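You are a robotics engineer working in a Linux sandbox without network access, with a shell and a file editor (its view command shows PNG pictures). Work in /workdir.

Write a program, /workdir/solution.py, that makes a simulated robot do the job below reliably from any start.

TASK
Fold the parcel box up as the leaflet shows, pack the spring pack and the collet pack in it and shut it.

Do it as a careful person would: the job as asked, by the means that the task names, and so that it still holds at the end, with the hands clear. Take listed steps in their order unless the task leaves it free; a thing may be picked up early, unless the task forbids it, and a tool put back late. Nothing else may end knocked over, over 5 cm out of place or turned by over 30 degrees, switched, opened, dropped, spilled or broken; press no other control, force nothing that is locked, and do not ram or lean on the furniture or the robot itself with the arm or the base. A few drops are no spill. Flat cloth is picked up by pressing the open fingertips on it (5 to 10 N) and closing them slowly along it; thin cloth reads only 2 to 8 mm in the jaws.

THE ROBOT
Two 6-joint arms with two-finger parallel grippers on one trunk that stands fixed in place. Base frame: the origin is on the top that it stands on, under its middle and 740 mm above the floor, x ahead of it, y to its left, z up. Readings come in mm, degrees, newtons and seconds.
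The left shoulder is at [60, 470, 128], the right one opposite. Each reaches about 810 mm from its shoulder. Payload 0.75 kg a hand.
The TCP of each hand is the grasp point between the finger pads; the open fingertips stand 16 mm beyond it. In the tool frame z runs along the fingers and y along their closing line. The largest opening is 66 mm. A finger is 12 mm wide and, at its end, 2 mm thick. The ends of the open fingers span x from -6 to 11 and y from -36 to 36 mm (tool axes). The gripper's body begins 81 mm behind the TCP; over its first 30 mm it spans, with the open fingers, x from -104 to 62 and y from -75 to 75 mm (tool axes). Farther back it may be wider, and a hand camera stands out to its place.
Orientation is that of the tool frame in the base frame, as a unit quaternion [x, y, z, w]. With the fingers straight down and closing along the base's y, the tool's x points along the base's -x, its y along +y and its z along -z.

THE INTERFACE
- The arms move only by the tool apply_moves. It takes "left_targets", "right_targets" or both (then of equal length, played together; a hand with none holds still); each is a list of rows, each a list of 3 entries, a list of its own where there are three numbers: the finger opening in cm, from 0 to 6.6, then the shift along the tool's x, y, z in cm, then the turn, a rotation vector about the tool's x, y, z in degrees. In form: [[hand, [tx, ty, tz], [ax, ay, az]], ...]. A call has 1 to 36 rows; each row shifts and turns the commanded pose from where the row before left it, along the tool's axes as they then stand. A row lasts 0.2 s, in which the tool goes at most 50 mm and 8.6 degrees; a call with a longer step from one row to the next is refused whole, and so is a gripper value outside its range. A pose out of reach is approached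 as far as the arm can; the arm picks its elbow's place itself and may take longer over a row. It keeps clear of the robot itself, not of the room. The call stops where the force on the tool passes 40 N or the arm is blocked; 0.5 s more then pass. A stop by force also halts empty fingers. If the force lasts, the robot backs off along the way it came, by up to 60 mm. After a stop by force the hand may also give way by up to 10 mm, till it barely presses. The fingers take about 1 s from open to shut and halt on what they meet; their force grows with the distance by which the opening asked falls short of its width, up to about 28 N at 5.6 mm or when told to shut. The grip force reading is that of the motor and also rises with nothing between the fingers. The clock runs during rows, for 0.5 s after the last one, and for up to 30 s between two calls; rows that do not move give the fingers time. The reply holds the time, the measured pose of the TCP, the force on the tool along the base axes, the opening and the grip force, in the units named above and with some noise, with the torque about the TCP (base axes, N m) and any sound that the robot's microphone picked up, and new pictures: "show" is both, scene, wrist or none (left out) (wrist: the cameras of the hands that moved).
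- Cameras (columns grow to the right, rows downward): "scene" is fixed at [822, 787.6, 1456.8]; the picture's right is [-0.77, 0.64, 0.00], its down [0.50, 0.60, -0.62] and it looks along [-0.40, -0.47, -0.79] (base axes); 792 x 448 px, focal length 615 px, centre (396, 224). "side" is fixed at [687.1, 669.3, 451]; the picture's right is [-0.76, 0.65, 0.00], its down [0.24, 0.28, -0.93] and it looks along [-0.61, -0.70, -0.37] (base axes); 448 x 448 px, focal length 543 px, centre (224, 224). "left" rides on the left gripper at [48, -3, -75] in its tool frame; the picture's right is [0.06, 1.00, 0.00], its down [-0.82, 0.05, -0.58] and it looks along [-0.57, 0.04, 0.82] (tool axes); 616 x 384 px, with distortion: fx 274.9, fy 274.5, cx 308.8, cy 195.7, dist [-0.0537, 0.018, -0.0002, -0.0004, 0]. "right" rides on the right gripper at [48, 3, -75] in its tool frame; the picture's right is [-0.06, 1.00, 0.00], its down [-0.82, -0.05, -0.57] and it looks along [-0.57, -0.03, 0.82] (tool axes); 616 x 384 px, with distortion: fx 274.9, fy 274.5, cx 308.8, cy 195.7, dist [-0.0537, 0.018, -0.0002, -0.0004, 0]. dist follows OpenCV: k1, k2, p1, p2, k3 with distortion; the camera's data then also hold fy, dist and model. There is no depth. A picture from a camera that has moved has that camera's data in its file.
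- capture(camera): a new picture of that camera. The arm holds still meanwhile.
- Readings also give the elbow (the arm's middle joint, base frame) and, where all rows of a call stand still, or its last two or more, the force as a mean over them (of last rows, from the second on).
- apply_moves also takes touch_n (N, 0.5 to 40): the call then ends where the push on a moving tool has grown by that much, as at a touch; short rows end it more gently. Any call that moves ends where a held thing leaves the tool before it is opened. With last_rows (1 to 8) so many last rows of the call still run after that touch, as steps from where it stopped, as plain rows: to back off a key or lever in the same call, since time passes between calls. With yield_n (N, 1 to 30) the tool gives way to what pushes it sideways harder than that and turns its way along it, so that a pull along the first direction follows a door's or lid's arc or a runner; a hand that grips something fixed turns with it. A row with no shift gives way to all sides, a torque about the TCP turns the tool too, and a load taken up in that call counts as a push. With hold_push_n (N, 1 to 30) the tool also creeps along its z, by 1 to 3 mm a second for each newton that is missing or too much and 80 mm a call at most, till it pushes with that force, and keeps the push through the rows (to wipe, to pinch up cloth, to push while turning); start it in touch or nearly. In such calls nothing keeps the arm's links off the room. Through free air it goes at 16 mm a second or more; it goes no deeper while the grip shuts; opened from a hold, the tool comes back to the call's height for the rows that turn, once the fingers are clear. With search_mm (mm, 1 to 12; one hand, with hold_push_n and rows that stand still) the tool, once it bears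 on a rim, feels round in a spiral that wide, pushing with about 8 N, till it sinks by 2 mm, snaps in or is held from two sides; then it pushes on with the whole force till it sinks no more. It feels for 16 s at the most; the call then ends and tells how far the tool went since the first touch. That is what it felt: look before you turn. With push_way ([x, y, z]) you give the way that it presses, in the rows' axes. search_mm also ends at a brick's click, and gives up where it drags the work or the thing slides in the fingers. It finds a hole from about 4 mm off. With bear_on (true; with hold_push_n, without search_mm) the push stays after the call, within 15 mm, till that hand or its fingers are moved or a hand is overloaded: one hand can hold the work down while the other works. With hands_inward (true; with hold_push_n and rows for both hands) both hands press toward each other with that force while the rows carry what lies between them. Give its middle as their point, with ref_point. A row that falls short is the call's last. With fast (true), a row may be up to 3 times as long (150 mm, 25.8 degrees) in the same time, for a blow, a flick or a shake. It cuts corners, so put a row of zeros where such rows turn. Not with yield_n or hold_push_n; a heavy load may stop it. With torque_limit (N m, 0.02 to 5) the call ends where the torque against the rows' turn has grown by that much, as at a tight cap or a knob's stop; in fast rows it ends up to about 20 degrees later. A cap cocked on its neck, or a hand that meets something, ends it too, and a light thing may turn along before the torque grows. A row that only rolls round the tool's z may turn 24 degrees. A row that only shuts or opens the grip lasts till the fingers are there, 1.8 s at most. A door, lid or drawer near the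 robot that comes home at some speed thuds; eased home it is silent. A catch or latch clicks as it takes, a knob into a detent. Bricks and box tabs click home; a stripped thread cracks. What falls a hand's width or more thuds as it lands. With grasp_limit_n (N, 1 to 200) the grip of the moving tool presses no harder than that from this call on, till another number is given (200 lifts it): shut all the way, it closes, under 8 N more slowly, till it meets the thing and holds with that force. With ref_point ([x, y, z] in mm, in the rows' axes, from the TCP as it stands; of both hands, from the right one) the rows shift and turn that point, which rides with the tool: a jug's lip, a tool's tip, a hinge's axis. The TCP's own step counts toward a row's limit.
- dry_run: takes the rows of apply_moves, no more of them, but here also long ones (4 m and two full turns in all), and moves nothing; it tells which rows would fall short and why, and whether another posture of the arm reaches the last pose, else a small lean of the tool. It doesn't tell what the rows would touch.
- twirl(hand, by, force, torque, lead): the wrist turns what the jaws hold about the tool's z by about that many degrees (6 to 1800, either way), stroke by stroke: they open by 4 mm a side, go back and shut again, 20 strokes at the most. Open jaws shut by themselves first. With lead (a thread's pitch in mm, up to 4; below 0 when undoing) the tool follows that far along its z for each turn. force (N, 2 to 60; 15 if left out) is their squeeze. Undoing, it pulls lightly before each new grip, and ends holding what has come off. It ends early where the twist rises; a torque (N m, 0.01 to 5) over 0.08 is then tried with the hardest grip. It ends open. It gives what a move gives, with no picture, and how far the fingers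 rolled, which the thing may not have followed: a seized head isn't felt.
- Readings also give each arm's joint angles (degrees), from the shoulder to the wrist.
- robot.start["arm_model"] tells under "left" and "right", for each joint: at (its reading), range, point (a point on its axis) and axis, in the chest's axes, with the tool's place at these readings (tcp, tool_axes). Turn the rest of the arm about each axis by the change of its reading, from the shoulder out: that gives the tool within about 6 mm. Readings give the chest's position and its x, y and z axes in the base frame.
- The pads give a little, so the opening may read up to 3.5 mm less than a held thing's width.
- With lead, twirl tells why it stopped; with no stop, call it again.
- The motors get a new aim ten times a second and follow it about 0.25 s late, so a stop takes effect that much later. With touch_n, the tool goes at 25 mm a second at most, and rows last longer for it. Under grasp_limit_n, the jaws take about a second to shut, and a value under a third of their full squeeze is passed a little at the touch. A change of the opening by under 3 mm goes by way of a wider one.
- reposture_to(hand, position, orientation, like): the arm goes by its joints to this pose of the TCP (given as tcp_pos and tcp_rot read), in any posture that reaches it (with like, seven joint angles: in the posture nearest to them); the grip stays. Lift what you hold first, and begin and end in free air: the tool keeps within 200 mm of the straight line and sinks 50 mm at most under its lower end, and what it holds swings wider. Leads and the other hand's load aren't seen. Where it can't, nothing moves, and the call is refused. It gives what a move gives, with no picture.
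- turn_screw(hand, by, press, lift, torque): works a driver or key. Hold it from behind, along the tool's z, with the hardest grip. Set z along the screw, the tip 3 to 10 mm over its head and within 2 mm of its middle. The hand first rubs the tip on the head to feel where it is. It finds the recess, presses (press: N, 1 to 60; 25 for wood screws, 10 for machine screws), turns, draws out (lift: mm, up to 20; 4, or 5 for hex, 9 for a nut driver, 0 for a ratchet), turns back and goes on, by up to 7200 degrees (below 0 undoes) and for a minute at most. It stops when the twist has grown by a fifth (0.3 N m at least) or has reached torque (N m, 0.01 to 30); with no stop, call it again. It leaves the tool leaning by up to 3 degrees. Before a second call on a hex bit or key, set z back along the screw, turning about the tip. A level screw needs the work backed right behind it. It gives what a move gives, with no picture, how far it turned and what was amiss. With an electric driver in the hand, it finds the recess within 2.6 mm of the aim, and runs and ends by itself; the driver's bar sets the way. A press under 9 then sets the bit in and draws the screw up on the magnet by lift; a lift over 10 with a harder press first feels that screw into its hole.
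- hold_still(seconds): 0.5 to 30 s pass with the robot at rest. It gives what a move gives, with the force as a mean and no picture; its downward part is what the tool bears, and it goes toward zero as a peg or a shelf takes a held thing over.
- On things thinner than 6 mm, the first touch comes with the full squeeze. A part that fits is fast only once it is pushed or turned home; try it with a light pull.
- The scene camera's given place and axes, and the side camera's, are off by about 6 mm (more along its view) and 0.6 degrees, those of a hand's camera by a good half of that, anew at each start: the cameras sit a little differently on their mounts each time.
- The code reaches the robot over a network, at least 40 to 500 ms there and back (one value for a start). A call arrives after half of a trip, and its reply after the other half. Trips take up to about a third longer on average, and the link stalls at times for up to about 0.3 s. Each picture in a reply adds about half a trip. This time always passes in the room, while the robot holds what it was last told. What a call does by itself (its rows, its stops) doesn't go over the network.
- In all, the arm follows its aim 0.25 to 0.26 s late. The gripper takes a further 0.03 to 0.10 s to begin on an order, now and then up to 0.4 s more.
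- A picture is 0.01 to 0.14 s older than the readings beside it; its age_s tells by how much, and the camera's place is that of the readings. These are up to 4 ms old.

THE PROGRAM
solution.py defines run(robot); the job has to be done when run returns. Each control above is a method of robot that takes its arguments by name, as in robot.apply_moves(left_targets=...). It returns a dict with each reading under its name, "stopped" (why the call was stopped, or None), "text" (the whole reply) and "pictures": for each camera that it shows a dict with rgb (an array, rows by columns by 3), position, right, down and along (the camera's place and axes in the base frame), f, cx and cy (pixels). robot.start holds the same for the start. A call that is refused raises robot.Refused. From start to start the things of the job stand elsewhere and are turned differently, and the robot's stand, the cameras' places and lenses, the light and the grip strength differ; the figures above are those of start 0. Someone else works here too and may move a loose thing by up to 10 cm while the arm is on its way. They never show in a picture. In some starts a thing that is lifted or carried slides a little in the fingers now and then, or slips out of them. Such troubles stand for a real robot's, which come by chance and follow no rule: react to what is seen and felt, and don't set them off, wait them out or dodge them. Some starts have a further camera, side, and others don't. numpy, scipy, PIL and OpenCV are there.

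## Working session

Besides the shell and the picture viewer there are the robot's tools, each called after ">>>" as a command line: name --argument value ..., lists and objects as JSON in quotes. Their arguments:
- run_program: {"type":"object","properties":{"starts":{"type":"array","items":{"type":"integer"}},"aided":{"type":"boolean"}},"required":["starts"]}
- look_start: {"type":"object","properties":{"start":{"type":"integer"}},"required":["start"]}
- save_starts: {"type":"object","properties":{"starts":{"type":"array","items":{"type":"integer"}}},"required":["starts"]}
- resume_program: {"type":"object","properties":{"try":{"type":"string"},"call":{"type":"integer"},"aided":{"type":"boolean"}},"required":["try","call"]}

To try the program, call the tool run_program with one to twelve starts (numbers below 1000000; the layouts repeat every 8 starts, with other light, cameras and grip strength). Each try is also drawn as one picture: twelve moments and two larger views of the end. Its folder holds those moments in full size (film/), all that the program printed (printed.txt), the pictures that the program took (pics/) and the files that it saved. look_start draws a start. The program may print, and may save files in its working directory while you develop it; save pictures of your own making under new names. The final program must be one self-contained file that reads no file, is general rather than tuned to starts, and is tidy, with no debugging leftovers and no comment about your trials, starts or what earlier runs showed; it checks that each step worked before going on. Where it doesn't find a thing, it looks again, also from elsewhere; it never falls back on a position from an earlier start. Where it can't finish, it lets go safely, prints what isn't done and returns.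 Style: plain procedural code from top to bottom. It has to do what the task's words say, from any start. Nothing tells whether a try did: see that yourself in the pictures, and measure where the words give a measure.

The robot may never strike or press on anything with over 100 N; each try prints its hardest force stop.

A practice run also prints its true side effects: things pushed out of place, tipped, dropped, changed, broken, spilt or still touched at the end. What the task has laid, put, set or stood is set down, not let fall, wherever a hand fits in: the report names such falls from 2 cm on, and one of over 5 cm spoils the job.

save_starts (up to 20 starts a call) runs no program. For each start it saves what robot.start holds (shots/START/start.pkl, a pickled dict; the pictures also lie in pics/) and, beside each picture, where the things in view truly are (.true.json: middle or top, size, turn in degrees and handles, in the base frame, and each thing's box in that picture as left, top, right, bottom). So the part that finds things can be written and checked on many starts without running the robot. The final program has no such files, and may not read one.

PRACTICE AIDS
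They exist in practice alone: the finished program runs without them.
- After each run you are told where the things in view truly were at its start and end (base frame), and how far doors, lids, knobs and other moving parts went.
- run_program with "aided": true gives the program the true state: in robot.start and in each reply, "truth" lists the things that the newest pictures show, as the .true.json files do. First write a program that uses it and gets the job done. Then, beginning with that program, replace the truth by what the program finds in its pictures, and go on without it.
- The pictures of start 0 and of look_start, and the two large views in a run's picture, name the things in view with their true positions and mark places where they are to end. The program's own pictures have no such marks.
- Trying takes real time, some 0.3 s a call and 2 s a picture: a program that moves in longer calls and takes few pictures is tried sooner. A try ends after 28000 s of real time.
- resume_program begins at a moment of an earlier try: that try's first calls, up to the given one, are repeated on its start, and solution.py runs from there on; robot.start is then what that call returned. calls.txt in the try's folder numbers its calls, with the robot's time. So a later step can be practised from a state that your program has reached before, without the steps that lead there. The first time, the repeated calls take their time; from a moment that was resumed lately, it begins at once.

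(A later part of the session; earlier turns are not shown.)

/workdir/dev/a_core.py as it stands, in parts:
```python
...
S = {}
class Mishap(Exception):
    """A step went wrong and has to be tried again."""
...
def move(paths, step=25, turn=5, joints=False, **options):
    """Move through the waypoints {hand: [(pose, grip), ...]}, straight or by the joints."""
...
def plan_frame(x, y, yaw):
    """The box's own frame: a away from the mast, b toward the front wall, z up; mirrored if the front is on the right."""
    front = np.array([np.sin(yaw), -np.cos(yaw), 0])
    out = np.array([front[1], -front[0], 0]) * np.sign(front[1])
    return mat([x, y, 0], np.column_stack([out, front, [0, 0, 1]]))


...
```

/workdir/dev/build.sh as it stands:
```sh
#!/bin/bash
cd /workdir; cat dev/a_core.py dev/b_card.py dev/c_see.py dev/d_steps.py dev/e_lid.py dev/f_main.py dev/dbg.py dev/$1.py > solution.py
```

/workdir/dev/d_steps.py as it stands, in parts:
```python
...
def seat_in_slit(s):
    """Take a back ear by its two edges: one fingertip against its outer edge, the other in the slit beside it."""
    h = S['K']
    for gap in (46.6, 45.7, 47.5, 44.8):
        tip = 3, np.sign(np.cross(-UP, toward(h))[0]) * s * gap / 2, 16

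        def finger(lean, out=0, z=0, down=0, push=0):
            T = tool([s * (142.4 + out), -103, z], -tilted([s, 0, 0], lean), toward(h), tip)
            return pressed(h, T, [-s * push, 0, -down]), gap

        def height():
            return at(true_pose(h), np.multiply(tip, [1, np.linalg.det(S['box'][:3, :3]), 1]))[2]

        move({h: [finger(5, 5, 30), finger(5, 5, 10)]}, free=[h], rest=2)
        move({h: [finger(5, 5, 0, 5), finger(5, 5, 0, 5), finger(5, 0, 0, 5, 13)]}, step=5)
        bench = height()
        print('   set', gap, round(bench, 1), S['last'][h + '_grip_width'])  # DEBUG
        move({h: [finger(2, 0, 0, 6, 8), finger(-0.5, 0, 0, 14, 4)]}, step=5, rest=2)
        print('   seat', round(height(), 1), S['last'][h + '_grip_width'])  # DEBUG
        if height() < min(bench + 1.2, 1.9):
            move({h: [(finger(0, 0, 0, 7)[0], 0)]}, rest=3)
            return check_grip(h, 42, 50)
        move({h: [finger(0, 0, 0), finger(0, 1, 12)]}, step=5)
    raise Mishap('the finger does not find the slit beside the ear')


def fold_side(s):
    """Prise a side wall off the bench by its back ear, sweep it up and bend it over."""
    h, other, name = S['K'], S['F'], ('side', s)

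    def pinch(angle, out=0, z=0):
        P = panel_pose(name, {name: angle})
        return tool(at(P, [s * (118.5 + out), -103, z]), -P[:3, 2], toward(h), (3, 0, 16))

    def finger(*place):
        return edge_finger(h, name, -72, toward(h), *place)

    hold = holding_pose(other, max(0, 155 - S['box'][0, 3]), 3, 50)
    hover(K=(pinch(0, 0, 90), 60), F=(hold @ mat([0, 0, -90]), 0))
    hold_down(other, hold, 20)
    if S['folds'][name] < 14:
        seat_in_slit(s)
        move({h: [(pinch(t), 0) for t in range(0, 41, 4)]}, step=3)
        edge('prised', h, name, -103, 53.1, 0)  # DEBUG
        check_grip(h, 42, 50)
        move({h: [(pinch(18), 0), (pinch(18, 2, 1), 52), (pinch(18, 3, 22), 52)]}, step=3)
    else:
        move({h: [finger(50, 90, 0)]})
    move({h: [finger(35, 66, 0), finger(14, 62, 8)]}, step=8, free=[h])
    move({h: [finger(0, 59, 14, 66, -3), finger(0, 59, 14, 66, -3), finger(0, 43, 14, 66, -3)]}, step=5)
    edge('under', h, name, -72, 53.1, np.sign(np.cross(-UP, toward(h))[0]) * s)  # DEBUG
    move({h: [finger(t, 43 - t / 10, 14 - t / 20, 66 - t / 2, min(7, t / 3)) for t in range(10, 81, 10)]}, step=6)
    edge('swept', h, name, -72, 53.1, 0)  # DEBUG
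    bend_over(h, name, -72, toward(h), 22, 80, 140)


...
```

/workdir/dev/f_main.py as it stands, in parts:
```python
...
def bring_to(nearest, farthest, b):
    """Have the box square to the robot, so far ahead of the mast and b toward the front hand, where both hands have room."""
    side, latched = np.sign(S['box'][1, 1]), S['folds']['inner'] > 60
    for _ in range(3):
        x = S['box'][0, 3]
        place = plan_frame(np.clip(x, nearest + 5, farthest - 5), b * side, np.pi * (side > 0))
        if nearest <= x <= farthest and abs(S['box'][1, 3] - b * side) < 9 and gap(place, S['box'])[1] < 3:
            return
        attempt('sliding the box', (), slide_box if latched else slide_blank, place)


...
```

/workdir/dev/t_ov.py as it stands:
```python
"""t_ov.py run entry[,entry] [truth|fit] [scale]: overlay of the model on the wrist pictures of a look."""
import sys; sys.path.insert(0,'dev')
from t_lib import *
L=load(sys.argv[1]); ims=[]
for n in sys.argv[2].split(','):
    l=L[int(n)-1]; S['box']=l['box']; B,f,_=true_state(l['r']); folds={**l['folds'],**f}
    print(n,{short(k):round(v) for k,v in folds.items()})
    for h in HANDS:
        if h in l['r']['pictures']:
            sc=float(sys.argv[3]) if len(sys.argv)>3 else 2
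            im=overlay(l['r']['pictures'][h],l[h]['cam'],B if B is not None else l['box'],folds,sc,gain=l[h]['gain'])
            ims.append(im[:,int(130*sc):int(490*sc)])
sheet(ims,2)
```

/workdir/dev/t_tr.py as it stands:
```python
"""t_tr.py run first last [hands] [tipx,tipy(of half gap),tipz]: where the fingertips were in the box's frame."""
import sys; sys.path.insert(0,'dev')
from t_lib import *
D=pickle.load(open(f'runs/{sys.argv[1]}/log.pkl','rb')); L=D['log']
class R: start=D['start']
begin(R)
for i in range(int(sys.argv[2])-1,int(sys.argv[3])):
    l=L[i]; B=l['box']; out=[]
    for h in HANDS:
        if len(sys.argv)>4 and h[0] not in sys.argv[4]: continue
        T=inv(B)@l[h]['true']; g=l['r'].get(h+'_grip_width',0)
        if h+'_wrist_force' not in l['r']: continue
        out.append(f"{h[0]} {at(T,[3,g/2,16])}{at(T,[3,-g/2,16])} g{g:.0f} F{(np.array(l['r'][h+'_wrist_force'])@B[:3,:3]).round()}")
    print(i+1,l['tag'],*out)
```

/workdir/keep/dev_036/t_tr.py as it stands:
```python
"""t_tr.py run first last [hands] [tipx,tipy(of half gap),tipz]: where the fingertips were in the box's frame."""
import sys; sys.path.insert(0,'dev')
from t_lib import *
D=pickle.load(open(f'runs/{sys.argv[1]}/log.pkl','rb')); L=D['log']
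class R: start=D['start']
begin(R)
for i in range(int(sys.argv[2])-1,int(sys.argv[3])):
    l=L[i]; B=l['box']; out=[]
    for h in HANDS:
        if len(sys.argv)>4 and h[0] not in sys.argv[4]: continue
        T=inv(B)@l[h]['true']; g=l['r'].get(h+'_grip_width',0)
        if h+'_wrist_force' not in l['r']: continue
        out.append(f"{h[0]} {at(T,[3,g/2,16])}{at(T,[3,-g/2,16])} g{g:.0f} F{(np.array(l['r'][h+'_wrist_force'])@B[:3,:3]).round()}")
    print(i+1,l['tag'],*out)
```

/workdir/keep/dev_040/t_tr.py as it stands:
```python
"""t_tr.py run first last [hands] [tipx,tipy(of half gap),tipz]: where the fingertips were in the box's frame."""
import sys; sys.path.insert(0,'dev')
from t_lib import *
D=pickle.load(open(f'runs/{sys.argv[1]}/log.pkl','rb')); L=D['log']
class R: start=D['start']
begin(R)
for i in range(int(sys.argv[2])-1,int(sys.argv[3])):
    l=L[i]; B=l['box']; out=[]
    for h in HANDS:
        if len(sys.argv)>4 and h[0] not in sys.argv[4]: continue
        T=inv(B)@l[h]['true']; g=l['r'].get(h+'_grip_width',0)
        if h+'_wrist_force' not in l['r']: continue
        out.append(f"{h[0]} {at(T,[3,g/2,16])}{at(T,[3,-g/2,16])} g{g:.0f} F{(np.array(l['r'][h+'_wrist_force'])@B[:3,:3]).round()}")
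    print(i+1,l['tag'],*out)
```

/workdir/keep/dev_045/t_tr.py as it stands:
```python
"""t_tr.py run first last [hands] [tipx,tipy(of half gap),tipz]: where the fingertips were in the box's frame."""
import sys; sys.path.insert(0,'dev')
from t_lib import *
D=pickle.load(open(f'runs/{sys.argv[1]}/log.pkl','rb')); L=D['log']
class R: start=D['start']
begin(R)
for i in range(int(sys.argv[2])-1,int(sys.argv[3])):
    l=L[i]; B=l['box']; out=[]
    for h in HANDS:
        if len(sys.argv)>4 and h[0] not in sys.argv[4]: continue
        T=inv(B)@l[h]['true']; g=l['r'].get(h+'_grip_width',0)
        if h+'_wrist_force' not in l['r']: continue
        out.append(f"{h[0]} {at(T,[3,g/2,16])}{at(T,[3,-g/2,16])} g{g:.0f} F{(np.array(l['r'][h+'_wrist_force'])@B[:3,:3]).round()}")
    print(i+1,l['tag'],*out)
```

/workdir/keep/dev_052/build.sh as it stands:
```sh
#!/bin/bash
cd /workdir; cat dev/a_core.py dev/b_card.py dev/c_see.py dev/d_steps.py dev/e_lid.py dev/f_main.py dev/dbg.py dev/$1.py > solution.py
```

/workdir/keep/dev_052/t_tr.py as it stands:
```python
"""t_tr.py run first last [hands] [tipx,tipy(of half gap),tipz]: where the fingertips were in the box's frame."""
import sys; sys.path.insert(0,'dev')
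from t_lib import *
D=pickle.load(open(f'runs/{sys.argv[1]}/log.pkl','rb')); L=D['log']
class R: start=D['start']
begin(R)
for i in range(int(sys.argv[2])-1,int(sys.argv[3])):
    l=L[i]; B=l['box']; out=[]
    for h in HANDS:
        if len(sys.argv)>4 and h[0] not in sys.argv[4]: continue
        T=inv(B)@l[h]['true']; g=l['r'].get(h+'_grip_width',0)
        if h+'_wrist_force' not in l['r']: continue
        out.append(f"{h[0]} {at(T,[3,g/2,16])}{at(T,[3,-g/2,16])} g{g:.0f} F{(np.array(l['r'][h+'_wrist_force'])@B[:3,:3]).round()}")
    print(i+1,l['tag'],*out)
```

>>> run_program --starts '[32,33,35,37]' --aided true

```text
start 32: the program ran to its end; ended at 943 s after 346 calls; force stops 0; side effects: none; picture: runs/053_start32/film.png
truly, at the start (base frame, mm): parcel box middle [166.0, -2.0, 2.0], turned 174.0 degrees; spring pack middle [79.0, 306.0, 9.0], turned -155.0 degrees; parcel box inside top [165.0, -4.0, 3.0], turned 174.0 degrees; collet pack middle [216.0, 252.0, 9.0], turned 161.0 degrees; parcel box left lid wing middle [249.0, -256.0, 2.0], turned to 0.0 degrees (shut 90.0, open 0.0); parcel box inner wall middle [184.0, 180.0, 2.0], turned to -0.0 degrees (shut 90.0, open 0.0); parcel box lid flap middle [130.0, -355.0, 2.0], turned to 0.0 degrees (shut 90.0, open 0.0); parcel box wall top middle [181.0, 150.0, 2.0], turned to -0.0 degrees (shut 90.0, open 0.0); parcel box left front ear middle [295.0, 108.0, 2.0], turned to -0.0 degrees (shut 90.0, open 0.0); parcel box front wall middle [178.0, 121.0, 2.0], turned to -0.0 degrees (shut 90.0, open 0.0); parcel box lid middle [142.0, -242.0, 2.0], turned to 0.0 degrees (shut 90.0, open 0.0); parcel box left back ear middle [271.0, -136.0, 2.0], turned to 0.0 degrees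 (shut 90.0, open 0.0); parcel box right front ear middle [60.0, 132.0, 2.0], turned to -0.0 degrees (shut 90.0, open 0.0); parcel box left side middle [283.0, -14.0, 2.0], turned to 0.0 degrees (shut 90.0, open 0.0)
truly, at the end (base frame, mm): parcel box middle [232.0, 82.0, 2.0], turned -174.0 degrees; spring pack middle [236.0, 48.0, 12.0], turned -175.0 degrees; parcel box inside top [232.0, 80.0, 3.0], turned -174.0 degrees; collet pack middle [227.0, 115.0, 12.0], turned -175.0 degrees; parcel box wall top middle [222.0, 175.0, 55.0], turned to 84.1 degrees (shut 90.0, open 0.0); parcel box front wall middle [222.0, 178.0, 28.0], turned to 89.5 degrees (shut 90.0, open 0.0); parcel box inner wall middle [223.0, 171.0, 29.0], turned to 95.1 degrees (shut 90.0, open 0.0); parcel box left front ear middle [284.0, 181.0, 28.0], turned to 89.6 degrees (shut 90.0, open 0.0); parcel box back wall middle [242.0, -14.0, 28.0], turned to 90.4 degrees (shut 90.0, open 0.0); parcel box lid flap middle [223.0, 168.0, 27.0], turned to 89.0 degrees (shut 90.0, open 0.0); parcel box left back ear middle [304.0, -4.0, 28.0], turned to 90.0 degrees (shut 90.0, open 0.0); parcel box right front ear middle [160.0, 168.0, 28.0], turned to 89.6 degrees (shut 90.0, open 0.0); parcel box right back ear middle [180.0, -17.0, 28.0], turned to 90.0 degrees (shut 90.0, open 0.0); parcel box lid middle [232.0, 77.0, 52.0], turned to 91.2 degrees (shut 90.0, open 0.0); parcel box left lid wing middle [319.0, 89.0, 31.0], turned to 88.0 degrees (shut 90.0, open 0.0); parcel box left side middle [323.0, 91.0, 28.0], turned to 89.4 degrees (shut 90.0, open 0.0)
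truly, parts that move: parcel box left lid wing turns from 90 (shut) to 0 (open) degrees: 0 at the start, 0 to 108.1 on the way, 88 at the end; parcel box inner wall turns from 90 (shut) to 0 (open) degrees: -0 at the start, -0 to 109 on the way, 95.1 at the end; parcel box lid flap turns from 90 (shut) to 0 (open) degrees: 0 at the start, -10.6 to 123.3 on the way, 89 at the end; parcel box wall top turns from 90 (shut) to 0 (open) degrees: -0 at the start, -0.5 to 97.2 on the way, 84.1 at the end; parcel box left front ear turns from 90 (shut) to 0 (open) degrees: -0 at the start, -1.4 to 139.5 on the way, 89.6 at the end; parcel box front wall turns from 90 (shut) to 0 (open) degrees: -0 at the start, -0.4 to 96.1 on the way, 89.5 at the end; parcel box lid turns from 90 (shut) to 0 (open) degrees: 0 at the start, -1.9 to 91.2 on the way, 91.2 at the end; parcel box left back ear turns from 90 (shut) to 0 (open) degrees: 0 at the start, -1.3 to 140.1 on the way, 90 at the end
STOP stopped in row 4 (left hand): the held thing left the tool; the commanded pose is now the measured one []
STOP stopped in row 9 (left hand): the held thing left the tool; the commanded pose is now the measured one []
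STOP stopped in row 4 (left hand): the held thing left the tool; the commanded pose is now the measured one []

start 33: the program ran to its end; ended at 952 s after 356 calls; force stops 0; side effects: none; picture: runs/053_start33/film.png
truly, at the start (base frame, mm): parcel box middle [255.0, -3.0, 2.0], turned -167.0 degrees; spring pack middle [13.0, 286.0, 9.0], turned 165.0 degrees; parcel box inside top [255.0, -5.0, 3.0], turned -167.0 degrees; collet pack middle [231.0, 302.0, 9.0], turned -177.0 degrees; parcel box lid flap middle [337.0, -348.0, 2.0], turned to 0.0 degrees (shut 90.0, open 0.0); parcel box lid middle [311.0, -238.0, 2.0], turned to 0.0 degrees (shut 90.0, open 0.0); parcel box left lid wing middle [417.0, -216.0, 2.0], turned to 0.0 degrees (shut 90.0, open 0.0); parcel box right lid wing middle [207.0, -266.0, 2.0], turned to 0.0 degrees (shut 90.0, open 0.0); parcel box inner wall middle [212.0, 174.0, 2.0], turned to -0.0 degrees (shut 90.0, open 0.0); parcel box left front ear middle [341.0, 144.0, 2.0], turned to -0.0 degrees (shut 90.0, open 0.0); parcel box wall top middle [219.0, 146.0, 2.0], turned to -0.0 degrees (shut 90.0, open 0.0); parcel box front wall middle [226.0, 117.0, 2.0], turned to -0.0 degrees (shut 90.0, open 0.0); parcel box back wall middle [283.0, -123.0, 2.0], turned to -0.0 degrees (shut 90.0, open 0.0); parcel box left back ear middle [398.0, -95.0, 2.0], turned to 0.0 degrees (shut 90.0, open 0.0); parcel box right back ear middle [169.0, -150.0, 2.0], turned to 0.0 degrees (shut 90.0, open 0.0)
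truly, at the end (base frame, mm): parcel box middle [234.0, 76.0, 2.0], turned -176.0 degrees; spring pack middle [236.0, 42.0, 12.0], turned -176.0 degrees; parcel box inside top [234.0, 75.0, 3.0], turned -176.0 degrees; collet pack middle [231.0, 109.0, 12.0], turned -175.0 degrees; parcel box wall top middle [228.0, 170.0, 55.0], turned to 86.4 degrees (shut 90.0, open 0.0); parcel box front wall middle [227.0, 173.0, 28.0], turned to 89.5 degrees (shut 90.0, open 0.0); parcel box inner wall middle [228.0, 166.0, 29.0], turned to 92.9 degrees (shut 90.0, open 0.0); parcel box left front ear middle [290.0, 174.0, 28.0], turned to 89.6 degrees (shut 90.0, open 0.0); parcel box lid flap middle [228.0, 163.0, 27.0], turned to 88.9 degrees (shut 90.0, open 0.0); parcel box back wall middle [240.0, -20.0, 28.0], turned to 90.4 degrees (shut 90.0, open 0.0); parcel box left back ear middle [303.0, -12.0, 28.0], turned to 90.0 degrees (shut 90.0, open 0.0); parcel box right front ear middle [165.0, 165.0, 28.0], turned to 89.6 degrees (shut 90.0, open 0.0); parcel box right back ear middle [178.0, -21.0, 28.0], turned to 90.0 degrees (shut 90.0, open 0.0); parcel box lid middle [234.0, 72.0, 52.0], turned to 91.3 degrees (shut 90.0, open 0.0); parcel box left lid wing middle [322.0, 81.0, 31.0], turned to 88.0 degrees (shut 90.0, open 0.0); parcel box left side middle [325.0, 83.0, 28.0], turned to 89.4 degrees (shut 90.0, open 0.0)
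truly, parts that move: parcel box lid flap turns from 90 (shut) to 0 (open) degrees: 0 at the start, -12.7 to 127.6 on the way, 88.9 at the end; parcel box lid turns from 90 (shut) to 0 (open) degrees: 0 at the start, -1.5 to 91.3 on the way, 91.3 at the end; parcel box left lid wing turns from 90 (shut) to 0 (open) degrees: 0 at the start, 0 to 108.6 on the way, 88 at the end; parcel box right lid wing turns from 90 (shut) to 0 (open) degrees: 0 at the start, 0 to 111.2 on the way, 88 at the end; parcel box inner wall turns from 90 (shut) to 0 (open) degrees: -0 at the start, -0 to 109.8 on the way, 92.9 at the end; parcel box left front ear turns from 90 (shut) to 0 (open) degrees: -0 at the start, -1.5 to 139.2 on the way, 89.6 at the end; parcel box wall top turns from 90 (shut) to 0 (open) degrees: -0 at the start, -0.4 to 97.2 on the way, 86.4 at the end; parcel box front wall turns from 90 (shut) to 0 (open) degrees: -0 at the start, -0.5 to 95.8 on the way, 89.5 at the end
STOP stopped in row 13 (left hand): the held thing left the tool; the commanded pose is now the measured one []
STOP stopped in row 6 (left hand): the held thing left the tool; the commanded pose is now the measured one []

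start 35: the program ran to its end; ended at 313 s after 132 calls; force stops 0; side effects: none; picture: runs/053_start35/film.png
truly, at the start (base frame, mm): parcel box middle [211.0, -2.0, 2.0], turned 173.0 degrees; spring pack middle [67.0, 313.0, 9.0], turned -155.0 degrees; parcel box inside top [210.0, -4.0, 3.0], turned 173.0 degrees; collet pack middle [200.0, 322.0, 9.0], turned -144.0 degrees; parcel box left side middle [328.0, -17.0, 2.0], turned to 0.0 degrees (shut 90.0, open 0.0); parcel box left front ear middle [343.0, 105.0, 2.0], turned to -0.0 degrees (shut 90.0, open 0.0); parcel box left back ear middle [312.0, -138.0, 2.0], turned to 0.0 degrees (shut 90.0, open 0.0); parcel box front wall middle [226.0, 120.0, 2.0], turned to -0.0 degrees (shut 90.0, open 0.0); parcel box back wall middle [195.0, -124.0, 2.0], turned to -0.0 degrees (shut 90.0, open 0.0); parcel box wall top middle [230.0, 150.0, 2.0], turned to -0.0 degrees (shut 90.0, open 0.0); parcel box inner wall middle [234.0, 179.0, 2.0], turned to -0.0 degrees (shut 90.0, open 0.0); parcel box right side middle [93.0, 13.0, 2.0], turned to 0.0 degrees (shut 90.0, open 0.0); parcel box right front ear middle [109.0, 134.0, 2.0], turned to -0.0 degrees (shut 90.0, open 0.0); parcel box right back ear middle [78.0, -109.0, 2.0], turned to 0.0 degrees (shut 90.0, open 0.0); parcel box left lid wing middle [287.0, -258.0, 2.0], turned to 0.0 degrees (shut 90.0, open 0.0); parcel box lid middle [180.0, -241.0, 2.0], turned to 0.0 degrees (shut 90.0, open 0.0)
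truly, at the end (base frame, mm): parcel box middle [198.0, -23.0, 2.0], turned 177.0 degrees; spring pack middle [67.0, 313.0, 9.0], turned -155.0 degrees; parcel box inside top [198.0, -25.0, 3.0], turned 177.0 degrees; collet pack middle [200.0, 322.0, 9.0], turned -144.0 degrees; parcel box inner wall middle [207.0, 159.0, 2.0], turned to -0.0 degrees (shut 90.0, open 0.0); parcel box wall top middle [206.0, 130.0, 2.0], turned to -0.0 degrees (shut 90.0, open 0.0); parcel box lid middle [185.0, -264.0, 2.0], turned to -0.1 degrees (shut 90.0, open 0.0); parcel box front wall middle [204.0, 100.0, 2.0], turned to 0.0 degrees (shut 90.0, open 0.0); parcel box back wall middle [192.0, -146.0, 2.0], turned to 0.1 degrees (shut 90.0, open 0.0); parcel box left lid wing middle [293.0, -273.0, 2.0], turned to 0.2 degrees (shut 90.0, open 0.0); parcel box left back ear middle [309.0, -152.0, 2.0], turned to 0.4 degrees (shut 90.0, open 0.0); parcel box left front ear middle [322.0, 93.0, 2.0], turned to 0.0 degrees (shut 90.0, open 0.0); parcel box right lid wing middle [77.0, -262.0, 2.0], turned to 0.1 degrees (shut 90.0, open 0.0); parcel box right front ear middle [87.0, 105.0, 2.0], turned to 0.0 degrees (shut 90.0, open 0.0); parcel box right back ear middle [74.0, -139.0, 2.0], turned to 0.3 degrees (shut 90.0, open 0.0); parcel box lid flap middle [179.0, -377.0, 2.0], turned to 0.1 degrees (shut 90.0, open 0.0)
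truly, parts that move: parcel box left side turns from 90 (shut) to 0 (open) degrees: 0 at the start, 0 to 6 on the way, 0.1 at the end; parcel box left front ear turns from 90 (shut) to 0 (open) degrees: -0 at the start, -0 to -0 on the way, 0 at the end; parcel box left back ear turns from 90 (shut) to 0 (open) degrees: 0 at the start, -0.2 to 13.5 on the way, 0.4 at the end; parcel box front wall turns from 90 (shut) to 0 (open) degrees: -0 at the start, -0 to 0.1 on the way, 0 at the end; parcel box back wall turns from 90 (shut) to 0 (open) degrees: -0 at the start, -0 to 0.1 on the way, 0.1 at the end; parcel box wall top turns from 90 (shut) to 0 (open) degrees: -0 at the start, -0 to -0 on the way, -0 at the end; parcel box inner wall turns from 90 (shut) to 0 (open) degrees: -0 at the start, -0 to -0 on the way, -0 at the end; parcel box right side turns from 90 (shut) to 0 (open) degrees: 0 at the start, 0 to 0.1 on the way, 0.1 at the end
STOP stopped in row 8 (right hand): the held thing left the tool; the commanded pose is now the measured one []
far side: the finger does not find the slit beside the ear
far side: the finger does not find the slit beside the ear
far side: the finger does not find the slit beside the ear
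STUCK far side

start 37: the program ran to its end; ended at 987 s after 349 calls; force stops 0; side effects: none; picture: runs/053_start37/film.png
truly, at the start (base frame, mm): parcel box middle [212.0, 14.0, 2.0], turned -169.0 degrees; spring pack middle [4.0, 331.0, 9.0], turned 149.0 degrees; parcel box inside top [212.0, 12.0, 3.0], turned -169.0 degrees; collet pack middle [189.0, 345.0, 9.0], turned -164.0 degrees; parcel box lid flap middle [280.0, -334.0, 2.0], turned to 0.0 degrees (shut 90.0, open 0.0); parcel box left front ear middle [304.0, 157.0, 2.0], turned to -0.0 degrees (shut 90.0, open 0.0); parcel box inner wall middle [177.0, 193.0, 2.0], turned to -0.0 degrees (shut 90.0, open 0.0); parcel box wall top middle [182.0, 164.0, 2.0], turned to -0.0 degrees (shut 90.0, open 0.0); parcel box left lid wing middle [364.0, -206.0, 2.0], turned to 0.0 degrees (shut 90.0, open 0.0); parcel box front wall middle [188.0, 135.0, 2.0], turned to -0.0 degrees (shut 90.0, open 0.0); parcel box lid middle [258.0, -223.0, 2.0], turned to 0.0 degrees (shut 90.0, open 0.0); parcel box right lid wing middle [153.0, -247.0, 2.0], turned to 0.0 degrees (shut 90.0, open 0.0); parcel box left side middle [328.0, 36.0, 2.0], turned to 0.0 degrees (shut 90.0, open 0.0); parcel box right front ear middle [72.0, 111.0, 2.0], turned to -0.0 degrees (shut 90.0, open 0.0); parcel box left back ear middle [351.0, -84.0, 2.0], turned to 0.0 degrees (shut 90.0, open 0.0); parcel box back wall middle [235.0, -107.0, 2.0], turned to -0.0 degrees (shut 90.0, open 0.0)
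truly, at the end (base frame, mm): parcel box middle [238.0, 75.0, 2.0], turned -175.0 degrees; spring pack middle [241.0, 44.0, 12.0], turned -174.0 degrees; parcel box inside top [238.0, 74.0, 3.0], turned -175.0 degrees; collet pack middle [235.0, 109.0, 12.0], turned -176.0 degrees; parcel box wall top middle [230.0, 168.0, 55.0], turned to 86.1 degrees (shut 90.0, open 0.0); parcel box front wall middle [230.0, 172.0, 28.0], turned to 89.5 degrees (shut 90.0, open 0.0); parcel box inner wall middle [230.0, 165.0, 29.0], turned to 93.2 degrees (shut 90.0, open 0.0); parcel box left front ear middle [292.0, 174.0, 28.0], turned to 89.6 degrees (shut 90.0, open 0.0); parcel box back wall middle [247.0, -21.0, 28.0], turned to 90.4 degrees (shut 90.0, open 0.0); parcel box lid flap middle [231.0, 161.0, 27.0], turned to 89.0 degrees (shut 90.0, open 0.0); parcel box left back ear middle [308.0, -12.0, 28.0], turned to 90.0 degrees (shut 90.0, open 0.0); parcel box right front ear middle [168.0, 163.0, 28.0], turned to 89.6 degrees (shut 90.0, open 0.0); parcel box right back ear middle [184.0, -23.0, 28.0], turned to 90.0 degrees (shut 90.0, open 0.0); parcel box lid middle [239.0, 71.0, 52.0], turned to 91.3 degrees (shut 90.0, open 0.0); parcel box left lid wing middle [326.0, 81.0, 31.0], turned to 88.0 degrees (shut 90.0, open 0.0); parcel box left side middle [330.0, 83.0, 28.0], turned to 89.4 degrees (shut 90.0, open 0.0)
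truly, parts that move: parcel box lid flap turns from 90 (shut) to 0 (open) degrees: 0 at the start, -10.6 to 121.8 on the way, 89 at the end; parcel box left front ear turns from 90 (shut) to 0 (open) degrees: -0 at the start, -1.1 to 139.9 on the way, 89.6 at the end; parcel box inner wall turns from 90 (shut) to 0 (open) degrees: -0 at the start, -0 to 109 on the way, 93.2 at the end; parcel box wall top turns from 90 (shut) to 0 (open) degrees: -0 at the start, -0.5 to 98.2 on the way, 86.1 at the end; parcel box left lid wing turns from 90 (shut) to 0 (open) degrees: 0 at the start, -0.1 to 108.2 on the way, 88 at the end; parcel box front wall turns from 90 (shut) to 0 (open) degrees: -0 at the start, -0.2 to 96.7 on the way, 89.5 at the end; parcel box lid turns from 90 (shut) to 0 (open) degrees: 0 at the start, -1.4 to 91.3 on the way, 91.3 at the end; parcel box right lid wing turns from 90 (shut) to 0 (open) degrees: 0 at the start, 0 to 113.7 on the way, 88 at the end
ASTRAY left (np.float64(6.080918226302383), np.float64(0.7128620732807999))
STOP stopped in row 12 (left hand): the held thing left the tool; the commanded pose is now the measured one []
STOP stopped in row 4 (left hand): the held thing left the tool; the commanded pose is now the measured one []
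```

```bash
cd /workdir; for s in 32 33 35 37; do echo == $s; grep -v '^  ' runs/053_start$s/story.txt | cut -c1-170 | head -70; done
```

```text
== 32
calibrated 7 [164.3  -2.9] [ 0.  -0.3  0.3  1.4 -1.  -0.3] [-1.  -0.1 -0.   1.8  1.8  0.2]
[10] t=48 look [164.5  -3.3] err[ 0.3 -0.3  0.1] moved[-0.1 -0.  -0. ] |
-- 0 far side 11
[21] t=68 look [167.7 -25.8] err[ 0.  -0.2 -0. ] moved[ 2.6 -0.6 -1.4] |
[40] t=122 look [167.7 -25.3] err[ 0.1 -0.1  0.1] moved[-0.   0.3 -0. ] s+:66/nan |
-- 1 near side 41
[51] t=143 look [224.8 -30.9] err[ 0.2 -0.1 -0.1] moved[0.6 1.2 0.4] |
[70] t=197 look [225.5 -31.6] err[-0.1 -0.5 -0.2] moved[ 1.  -0.3 -0. ] s-:65/nan |
-- 2 ear 71
[81] t=216 look [213.7 -19. ] err[ 0.  -0.   0.3] moved[ 0.7  1.  -0.8] |
[91] t=249 look [214.1 -19.1] err[ 0.1 -0.1  0.3] moved[ 0.3  0.  -0. ] e-+:71/71 | e-+=71
-- 3 ear 92
[101] t=283 look [214.  -18.9] err[-0.3 -0.2 -0.1] moved[0.3 0.3 0.3] e++:73/71 | e++=71
-- 4 ear 102
[111] t=315 look [214.2 -19. ] err[-0.2 -0.3 -0. ] moved[ 0.  0. -0.] e--:67/71 | e--=71
-- 5 ear 112
[121] t=348 look [214.2 -19.2] err[-0.2 -0.5  0. ] moved[ 0.  0. -0.] e+-:72/71 | e+-=71
-- 6 top 122
[142] t=410 look [216.4 -22. ] err[ 0.4 -0.3 -0.1] moved[ 1.7 -3.   0.3] top:59/61 front:2/1 | top=61
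-- 7 front 143
[152] t=441 look [216.  -22.3] err[-0.  -0.3 -0.1] moved[-0.  -0.3 -0. ] top:49/50 front:48/48 | e++=73 e-+=73 front=48 top=50
-- 8 roll 153
STOP stopped in row 4 (left hand): the held thing left the tool; the commanded pose is now the measured one []
STOP stopped in row 9 (left hand): the held thing left the tool; the commanded pose is now the measured one []
[196] t=535 look [217.5 -21.6] err[ 1.9  0.1 -0.3] moved[-0.3  0.3 -0. ] front:82/90 |
-- 9 back 197
[203] t=557 look [223.1  65.9] err[-1.3 -0.3  0.4] moved[-0.6  0.2 -0.2] | inner=98
STOP stopped in row 4 (left hand): the held thing left the tool; the commanded pose is now the measured one []
[229] t=638 look [230.5  67.9] err[-1.9  2.   0.7] moved[ 8.  -0.4 -0.6] back:25/26 lid:-0/-2 | back=26 e+-=82 e--=82 flap=-1 lid=-2
-- 10 wing 230
[236] t=658 look [226.3  67.4] err[-1.5  0.1  0.7] moved[ 0.8  1.2 -0.2] |
[249] t=692 look [225.9  67.1] err[-1.8 -0.2  0.5] moved[ 0.  0. -0.] w+:53/56 back:27/26 lid:-3/-2 | w+=56
-- 11 wing 250
[262] t=726 look [225.7  67.2] err[-1.7 -0.6  0.4] moved[-0.3  0.7 -0. ] w-:56/56 back:26/24 lid:-4/-1 | w-=56
-- 12 flap 263
[276] t=766 look [225.7  68.2] err[-2.  -0.   0.6] moved[ 0.3  0.3 -0. ] flap:59/61 back:26/25 lid:-2/-1 | flap=61
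-- 13 spring 277
[296] t=821 look [226.2  68.9] err[-1.6  0.7  0.3] moved[ 0.  0. -0.] |
-- 14 collet 298
[309] t=854 look [225.7  68.2] err[-2.1 -0.   0.6] moved[ 0.  0. -0.] back:26/25 lid:-2/-1 |
-- 15 wings 312
[330] t=910 look [232.2  76.6] err[-0.5  1.2 -0.3] moved[5.  7.3 5.9] back:89/90 lid:61/59 | w+=87 w-=87
-- 16 shut 333
[343] t=942 look [228.1  82.7] err[-2.9  2.5 -0.2] moved[-1.1  5.1 -0.4] back:89/90 lid:93/91 |
== 33
calibrated 7 [249.3  -1.9] [-0.3 -0.2  0.8  0.8  0.9 -2.6] [-0.8 -0.1 -0.1  3.4  1.3 -0.3]
[10] t=48 look [249.7  -1.8] err[0.4 0.1 0. ] moved[-0. -0.  0.] |
-- 0 far side 11
[21] t=70 look [197.  -23.3] err[-0.1 -0.   0.1] moved[5.1 1.8 4.2] |
[32] t=89 look [194.7 -24.3] err[-0.1  0.2 -0. ] moved[2.8 0.4 2.7] |
[51] t=143 look [195.4 -23.9] err[-0.1  0.   0.1] moved[ 0.7  0.6 -0.3] s+:66/nan |
-- 1 near side 52
[62] t=163 look [223.7 -31. ] err[-0.1  0.1 -0.1] moved[-0.2  0.9  0.9] |
[81] t=217 look [224.8 -32.3] err[-0.4 -0.2 -0.1] moved[ 1.3 -1.  -0.3] s-:65/nan |
-- 2 ear 82
[92] t=236 look [214.1 -20.1] err[-0.  -0.3  0. ] moved[ 1.1  0.2 -0.6] |
[102] t=268 look [214.2 -20.1] err[ 0.1 -0.3  0.1] moved[0. 0. 0.] e-+:74/71 | e-+=71
-- 3 ear 103
[112] t=301 look [213.6 -19.6] err[-0.2  0.2 -0.1] moved[-0.3 -0.   0.3] e++:69/70 | e++=70
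-- 4 ear 113
[122] t=333 look [213.8 -19.6] err[ 0.   0.2 -0.1] moved[0. 0. 0.] e--:69/70 | e--=70
-- 5 ear 123
[132] t=366 look [213.  -19.7] err[-0.4  0.1  0. ] moved[-0.3 -0.  -0.3] e+-:72/70 | e+-=70
-- 6 top 133
[153] t=427 look [214.1 -20. ] err[0.3 2.4 0.1] moved[ 0.4 -2.7 -0.3] top:71/62 front:0/1 | e++=73 top=62
-- 7 front 154
[163] t=458 look [214.4 -22.6] err[ 0.  -0.2 -0.3] moved[0.7 0.  0.3] top:48/48 front:47/48 | e++=73 e-+=73 front=48 top=48
-- 8 roll 164
STOP stopped in row 13 (left hand): the held thing left the tool; the commanded pose is now the measured one []
STOP stopped in row 6 (left hand): the held thing left the tool; the commanded pose is now the measured one []
[207] t=551 look [215.2 -21.8] err[ 1.1  0.  -0.3] moved[-0.3  0.7  0. ] front:83/90 |
-- 9 back 208
[214] t=572 look [224.6  65.6] err[ 1.3  0.7 -0.3] moved[-1.7 -1.1 -0.3] |
[239] t=652 look [233.   62.3] err[ 0.7  0.7 -0.3] moved[ 9.  -3.2 -0. ] back:24/25 lid:2/1 | back=25 e+-=82 e--=82 flap=-1 lid=1
-- 10 wing 240
[246] t=672 look [227.3  64.2] err[ 0.9 -0.  -0.2] moved[-0.7 -1.7 -0.3] |
[259] t=706 look [226.9  65.8] err[ 0.9  1.2 -0.4] moved[-0.3  0.3 -0.3] w+:58/56 back:23/24 lid:3/2 | w+=56
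-- 11 wing 260
[272] t=739 look [226.7  65.4] err[ 1.1  0.8 -0.3] moved[-0.3 -0.   0. ] w-:54/56 back:23/24 lid:3/2 | w-=56
-- 12 flap 273
[286] t=779 look [226.3  66.8] err[ 1.3  0.6 -0.4] moved[-0.7  1.7  0. ] flap:56/60 back:22/23 lid:3/2 | flap=60
-- 13 spring 287
[306] t=830 look [226.6  66.4] err[ 1.6  0.1 -0.4] moved[0. 0. 0.] |
-- 14 collet 308
[319] t=864 look [226.2  67. ] err[ 1.2  0.7 -0.4] moved[0. 0. 0.] back:21/23 lid:4/2 |
-- 15 wings 322
[340] t=920 look [229.6  71.9] err[ 0.1  1.  -0.1] moved[4.6 4.7 5.4] back:89/90 lid:60/59 | w+=87 w-=87
-- 16 shut 343
[353] t=951 look [226.3  78.2] err[-1.9  1.1  0.3] moved[-0.8  6.4 -0.3] back:91/90 lid:88/91 |
== 35
calibrated 7 [202.   -2.5] [-0.3  0.1  0.5  1.   1.9  0.2] [-0.8 -0.4 -0.3  2.4  3.3 -1.9]
[10] t=48 look [202.   -2.7] err[ 0.  -0.2  0.1] moved[ 0.  0. -0.] |
-- 0 far side 11
[21] t=68 look [198.1 -24.4] err[ 0.8 -0.2 -0.1] moved[ 5.3  0.9 -2.1] |
[32] t=88 look [198.4 -22.7] err[ 0.5 -0.3 -0.1] moved[ 6.   2.6 -1.2] |
[43] t=107 look [195.2 -25.1] err[ 0.6 -0.3  0.1] moved[ 2.6  0.2 -0.9] |
STOP stopped in row 8 (right hand): the held thing left the tool; the commanded pose is now the measured one []
far side: the finger does not find the slit beside the ear
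[73] t=177 look [192.6 -23.6] err[0.7 0.2 0.2] moved[-2.7  1.  -0.9] s+:-0/nan |
far side: the finger does not find the slit beside the ear
[102] t=245 look [191.5 -23.9] err[0.6 0.2 0.4] moved[-1.  -0.4 -0.6] s+:-0/nan |
far side: the finger does not find the slit beside the ear
[131] t=313 look [189.4 -23.5] err[0.4 0.3 0.1] moved[-2.   0.3 -0.6] s+:0/nan |
STUCK far side
== 37
calibrated 7 [205.8  11.4] [-0.   0.4  0.2  0.5  1.3 -0.6] [ 0.7  0.   0.5 -2.2  0.7 -4. ]
[10] t=50 look [205.7  11.3] err[-0.1 -0.1 -0. ] moved[0. 0. 0.] |
-- 0 far side 11
[21] t=72 look [195.3 -24.2] err[-0.2  0.1 -0.1] moved[3.5 0.7 2.8] |
ASTRAY left (np.float64(6.080918226302383), np.float64(0.7128620732807999))
[40] t=129 look [195.9 -24.6] err[0.3 0.  0. ] moved[-0.  -0.3 -0.6] s+:66/nan |
-- 1 near side 41
[51] t=150 look [226.  -32.2] err[ 0.2 -0.   0.1] moved[ 1.9 -0.2  0.4] |
[70] t=207 look [226.2 -32.9] err[-0.   0.  -0.1] moved[ 0.3 -0.7 -0.3] s-:65/nan |
-- 2 ear 71
[81] t=228 look [215.1 -19.7] err[-0.1  0.2 -0.1] moved[ 2.2  0.1 -0.5] |
[91] t=262 look [215.2 -19.5] err[ 0.   0.1 -0.1] moved[-0.   0.3  0. ] e-+:68/71 | e-+=71
-- 3 ear 92
[101] t=296 look [215.2 -19.4] err[-0.   0.1 -0.1] moved[ 0.  0. -0.] e++:71/70 | e++=70
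-- 4 ear 102
[111] t=330 look [215.  -19.4] err[-0.1  0.1 -0.1] moved[ 0.  0. -0.] e--:64/70 | e--=70
-- 5 ear 112
[121] t=364 look [214.9 -19.2] err[-0.3  0.  -0.1] moved[-0.   0.3 -0. ] e+-:71/71 | e+-=71
-- 6 top 122
[142] t=428 look [217.6 -20.5] err[ 0.   0.4 -0.1] moved[ 2.4 -1.6  0.3] top:61/62 front:1/0 | e++=74 top=62
-- 7 front 143
[152] t=460 look [216.8 -20.5] err[-0.4  0.4  0.3] moved[-0.3 -0.  -0.3] top:50/52 front:47/47 | e++=74 e-+=73 front=47 top=52
-- 8 roll 153
STOP stopped in row 12 (left hand): the held thing left the tool; the commanded pose is now the measured one []
STOP stopped in row 4 (left hand): the held thing left the tool; the commanded pose is now the measured one []
[200] t=566 look [215.4 -23.2] err[-1.8  0.   0.3] moved[ 0.  -2.3  0. ] front:82/90 |
-- 9 back 201
[207] t=589 look [223.   63.4] err[-1.4  0.3  0.3] moved[-0.6 -2.9 -0.2] |
[232] t=672 look [227.8  71.2] err[-1.4  8.1  0.5] moved[ 4.7  0.  -0.3] back:19/27 lid:9/-0 | back=27 e+-=82 e--=82 flap=-1 lid=-0
-- 10 wing 233
[245] t=708 look [228.   68.6] err[-1.1  5.8  0.2] moved[ 0.  -0.3  0. ] w+:49/57 back:22/27 lid:6/-1 | w+=57
-- 11 wing 246
[258] t=743 look [227.8  63.8] err[-1.3  1.7  0.2] moved[ 0.  -0.7  0. ] w-:55/57 back:25/26 lid:1/0 | w-=57
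-- 12 flap 259
[272] t=785 look [227.7  63.6] err[-1.4  0.8  0.2] moved[-0.   0.7  0. ] flap:60/60 back:24/24 lid:1/0 | flap=60
-- 13 spring 273
[292] t=840 look [227.6  63.4] err[-1.4  0.6  0.1] moved[0. 0. 0.] |
-- 14 collet 294
[312] t=893 look [227.8  63.4] err[-1.3  0.6  0.3] moved[0. 0. 0.] back:25/24 lid:0/0 |
-- 15 wings 315
[333] t=953 look [233.1  71.2] err[-0.1  1.8 -0.4] moved[4.3 6.7 6.2] back:88/90 lid:61/59 | w-=87
-- 16 shut 336
[346] t=987 look [229.7  75.2] err[-2.4  2.7 -0.1] moved[-0.7  3.4 -0.7] back:90/90 lid:90/91 |
```

```bash
cd /workdir; grep -A32 -m1 'far side' runs/053_start35/story.txt | cut -c1-170; for s in 32 33 37; do echo == $s; grep -E '^   se|^  s[+-]|^  top' runs/053_start$s/story.txt; done; python3 dev/t_tr.py 053_start35 46 68 r
```

```text
-- 0 far side 11
  [17] slid [ 6.4  3.  -3.4] 
[21] t=68 look [198.1 -24.4] err[ 0.8 -0.2 -0.1] moved[ 5.3  0.9 -2.1] |
  [28] slid [ 6.2  2.2 -1.8] 
[32] t=88 look [198.4 -22.7] err[ 0.5 -0.3 -0.1] moved[ 6.   2.6 -1.2] |
  [39] slid [ 4.1  0.4 -1.1] 
[43] t=107 look [195.2 -25.1] err[ 0.6 -0.3  0.1] moved[ 2.6  0.2 -0.9] |
   set 46.6 -2.0 48.0
   seat 0.8 47.4
   set 45.7 -0.7 46.8
   seat 1.3 46.8
STOP stopped in row 8 (right hand): the held thing left the tool; the commanded pose is now the measured one []
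   set 47.5 -0.8 49.2
   seat 3.9 49.1
   set 44.8 -0.4 46.1
   seat 4.0 45.9
far side: the finger does not find the slit beside the ear
    in fold_side:718 seat_in_slit:700
[73] t=177 look [192.6 -23.6] err[0.7 0.2 0.2] moved[-2.7  1.  -0.9] s+:-0/nan |
   set 46.6 -0.1 48.9
   seat 1.3 48.0
   set 45.7 -0.1 47.5
   seat 4.3 45.5
   set 47.5 -0.2 49.1
   seat 1.3 47.4
   set 44.8 -0.2 46.8
   seat 4.0 44.9
far side: the finger does not find the slit beside the ear
    in fold_side:718 seat_in_slit:700
[102] t=245 look [191.5 -23.9] err[0.6 0.2 0.4] moved[-1.  -0.4 -0.6] s+:-0/nan |
   set 46.6 -0.2 49.5
   seat 1.3 48.3
   set 45.7 -0.2 47.9
== 32
   set 46.6 0.4 48.6
   seat 0.3 47.8
  s+ prised r-25.4 n 0.4 F[-1.  1.  4.] H[-2. -1. 20.] s+=40 [-0.9  0.5 -0.5]
  s+ under r -6.8 n-13.3 F[6. 5. 2.] H[ 0.  0. 20.] s+=17 [-0.9  0.3 -0.6]
  s+ swept r-14.9 n13.4 F[10.  7.  2.] H[-0. -0. 21.] s+=81 [-1.7  0.  -0.6]
   set 46.6 0.7 49.1
   seat 0.4 47.5
  s- prised r-25.9 n 0.3 F[ -5. -10.   3.] H[ 0.  0. 21.] s-=40 [ 0.9  0.7 -0.1]
  s- under r  3.5 n-16.2 F[-14.  -5.  16.] H[-1.  2. 21.] s-=17 [ 0.9  0.7 -0.1]
  s- swept r-15.9 n13.4 F[-5. -1. -0.] H[-2.  2. 21.] s-=83 [1.1 0.7 0. ]
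  top propped r-13.1 n-0.3 F[-4.  4.  6.] H[-0.  0. -5.] inner=2 top=2 front=3 back=1 [ 1.2 -1.7 -0. ]
  top held r-12.3 n-1.1 F[-3.  3.  5.] H[-1. -4. 24.] inner=7 top=8 [ 1.2 -2.5 -0. ]
  top swept r-18.6 n 8.7 F[-4. 10. -0.] H[-1. -3. 21.] inner=14 top=55 [ 1.2 -2.5 -0. ]
== 33
   set 46.6 0.9 48.6
   seat 0.9 51.5
  s+ prised r-26.0 n 1.1 F[0. 3. 4.] H[-1.  2. 22.] s+=40 [-2.1  1.6 -0.5]
  s+ under r -5.2 n-13.4 F[ 8.  7. -1.] H[-2.  1. 22.] s+=17 [-2.1  1.6 -0.5]
  s+ swept r-13.6 n12.9 F[11.  7.  1.] H[-1.  1. 21.] s+=79 [-2.3  1.6 -0.7]
   set 46.6 1.1 48.7
   seat 0.8 47.4
  s- prised r-25.5 n 0.8 F[ -4. -10.   2.] H[-1.  2. 22.] s-=40 [0.8 0.4 0.2]
  s- under r  3.2 n-15.7 F[-13.  -4.  15.] H[-1.  1. 21.] s-=17 [0.8 0.4 0.2]
  s- swept r-15.4 n13.6 F[-6. -2. -3.] H[-0.  1. 22.] s-=82 [1.2 0.4 0.2]
  top propped r-10.1 n-1.4 F[-2.  4.  2.] H[-0.  1. -6.] inner=1 top=1 front=2 [ 1.7 -0.7 -0. ]
  top held r-10.5 n-1.6 F[-1.  2.  2.] H[-0. -1. 22.] inner=6 top=7 [ 1.8 -1.1  0.1]
  top swept r-16.7 n 7.9 F[-3. 10.  1.] H[-0. -2. 23.] inner=12 top=56 [ 1.8 -1.1  0.1]
== 37
   set 46.6 -2.0 48.3
   seat -0.9 47.4
  s+ prised r-26.3 n-1.1 F[-3. -1.  4.] H[-1. -1. 21.] s+=42 [-1.9 -0.  -0.7]
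  s+ under r -8.9 n-17.3 F[ 9.  7. -3.] H[-1. -1. 22.] s+=18 [-2.1 -0.  -0.8]
  s+ swept r-14.2 n13.1 F[10.  4.  0.] H[-0.  0. 22.] s+=79 [-2.1 -0.  -0.8]
   set 46.6 -0.6 48.6
   seat -0.3 47.0
  s- prised r-26.4 n-0.1 F[-5. -6. -1.] H[ 0.  0. 23.] s-=40 [0.5 0.3 0.2]
  s- under r  3.6 n-17.3 F[-14.  -2.  15.] H[-1.  1. 22.] s-=17 [0.5 0.3 0.2]
  s- swept r-15.5 n14.0 F[-6. -3. -2.] H[-0.  1. 22.] s-=82 [0.7 0.5 0.2]
  top propped r-11.9 n-2.4 F[-3.  3.  2.] H[-0.  1. -5.] inner=1 top=1 front=2 [ 2.4 -0.9  0.3]
  top held r-11.7 n-2.5 F[-1.  3.  1.] H[-0.  0. 22.] inner=6 top=6 [ 2.6 -1.7  0.3]
  top swept r-18.6 n 7.8 F[-3. 11.  1.] H[-1. -0. 21.] inner=13 top=56 [ 2.6 -1.7  0.3]
46  r [  89.8 -100.6   89.6][ 149.8 -100.8   89.8] g60 F[-3. -5. -1.]
47  r [  99.8 -103.8   14.2][ 146.7 -103.7   10.3] g47 F[1. 2. 3.]
48  r [  90.8 -102.4    2.6][ 138.6 -102.5   -2.1] g48 F[16.  6.  1.]
49  r [  91.3 -102.9    0.9][ 138.7 -103.     0.8] g47 F[ 5.  3. 11.]
50  r [  91.5 -102.8    6.5][ 138.9 -102.5    5.9] g47 F[-2.  2. -8.]
51  r [ 101.5 -102.9   13.6][ 146.9 -103.     9.5] g46 F[0. 1. 3.]
52  r [  91.9 -100.2    3.7][ 138.5 -100.1   -0.7] g47 F[17.  6.  2.]
53  r [  91.7 -100.4    1.2][ 138.5 -100.6    1.3] g47 F[ 6.  6. 10.]
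54  r [  96.4 -102.8   11.3][ 145.  -102.8   11.3] g49 F[-1. -4. -0.]
55  r [  96.7 -102.4   11.7][ 143.  -102.3   11.6] g46 F[ 4.  5. -0.]
56  r [  98.6 -102.7   11.4][ 146.2 -102.8    7.1] g48 F[1. 1. 4.]
57  r [  89.3 -100.9    4. ][ 138.3 -100.7   -0.9] g49 F[15.  6.  1.]
58  r [  89.3 -101.4    3.9][ 138.4 -101.2    3.9] g49 F[ 2.  0. 12.]
59  r [  97.  -104.1   11.8][ 144.9 -103.7   11.7] g48 F[-0. -1. -4.]
60  r [ 102.6 -103.1   15.8][ 147.5 -103.2   11.6] g45 F[-0.  0.  3.]
61  r [  92.7 -101.2    3.8][ 138.6 -101.    -0.4] g46 F[14.  4.  3.]
62  r [  92.5 -101.6    4. ][ 138.4 -101.4    4. ] g46 F[ 4.  3. 15.]
63  r [  98.  -104.6   10.8][ 143.1 -104.3   10.7] g45 F[-0. -0. -5.]
64  r [  98.4 -103.9   11.6][ 143.5 -103.6   11.5] g45 F[ 1.  2. -4.]
65  r [  98.9 -104.2   12. ][ 144.  -103.9   11.9] g45 F[ 0.  2. -2.]
66  r [  99.2 -104.3   12.4][ 144.3 -104.    12.3] g45 F[ 1.  2. -3.]
67  r [  99.5 -104.3   12.5][ 144.6 -104.    12.5] g45 F[ 1.  2. -2.]
68  r [  99.6 -104.1   12.9][ 144.7 -103.8   12.9] g45 F[ 1.  2. -3.]
```

```bash
cd /workdir; python3 - <<'E'
p='dev/d_steps.py'; s=open(p).read()
old=s[s.index("        if height() < min(bench + 1.2, 1.9):"):s.index("    raise Mishap('the finger does not find")]
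new='''        if height() < 2.5 + 0.4 * bench:
            move({h: [(finger(0, 0, 0, 7)[0], 0)]}, rest=3)
            if 42 < S['last'][h + '_grip_width'] < 50:
                return
        move({h: [finger(0, 0, 0), finger(0, 1, 12)]}, step=5)
'''
s=s.replace(old,new)
s=s.replace("for gap in (46.6, 45.7, 47.5, 44.8):","for gap in (46.4, 45.6, 47.2, 44.8):")
s=s.replace("move({h: [finger(0, 59, 14, 66, -3), finger(0, 59, 14, 66, -3), finger(0, 43, 14, 66, -3)]}, step=5)","move({h: [finger(3, 59, 14), finger(3, 59, 14), finger(4, 43, 14)]}, step=5)")
open(p,'w').write(s)
p='dev/f_main.py'; s=open(p).read()
s=s.replace("        place = plan_frame(np.clip(x, nearest + 5, farthest - 5), b","        margin = min(14, (farthest - nearest) / 2)\n        place = plan_frame(np.clip(x, nearest + margin, farthest - margin), b")
open(p,'w').write(s)
E
dev/build.sh exp10; python3 dev/t_ov.py 053_start37 232 2
```

```text
232 {'base': 0, 'front': 90, 'top': 86, 'inner': 93, 'back': 27, 'lid': 0, 'flap': -1, 's+': 89, 'w+': 0, 'e++': 90, 'e+-': 82, 's-': 89, 'w-': 0, 'e-+': 90, 'e--': 82}
```

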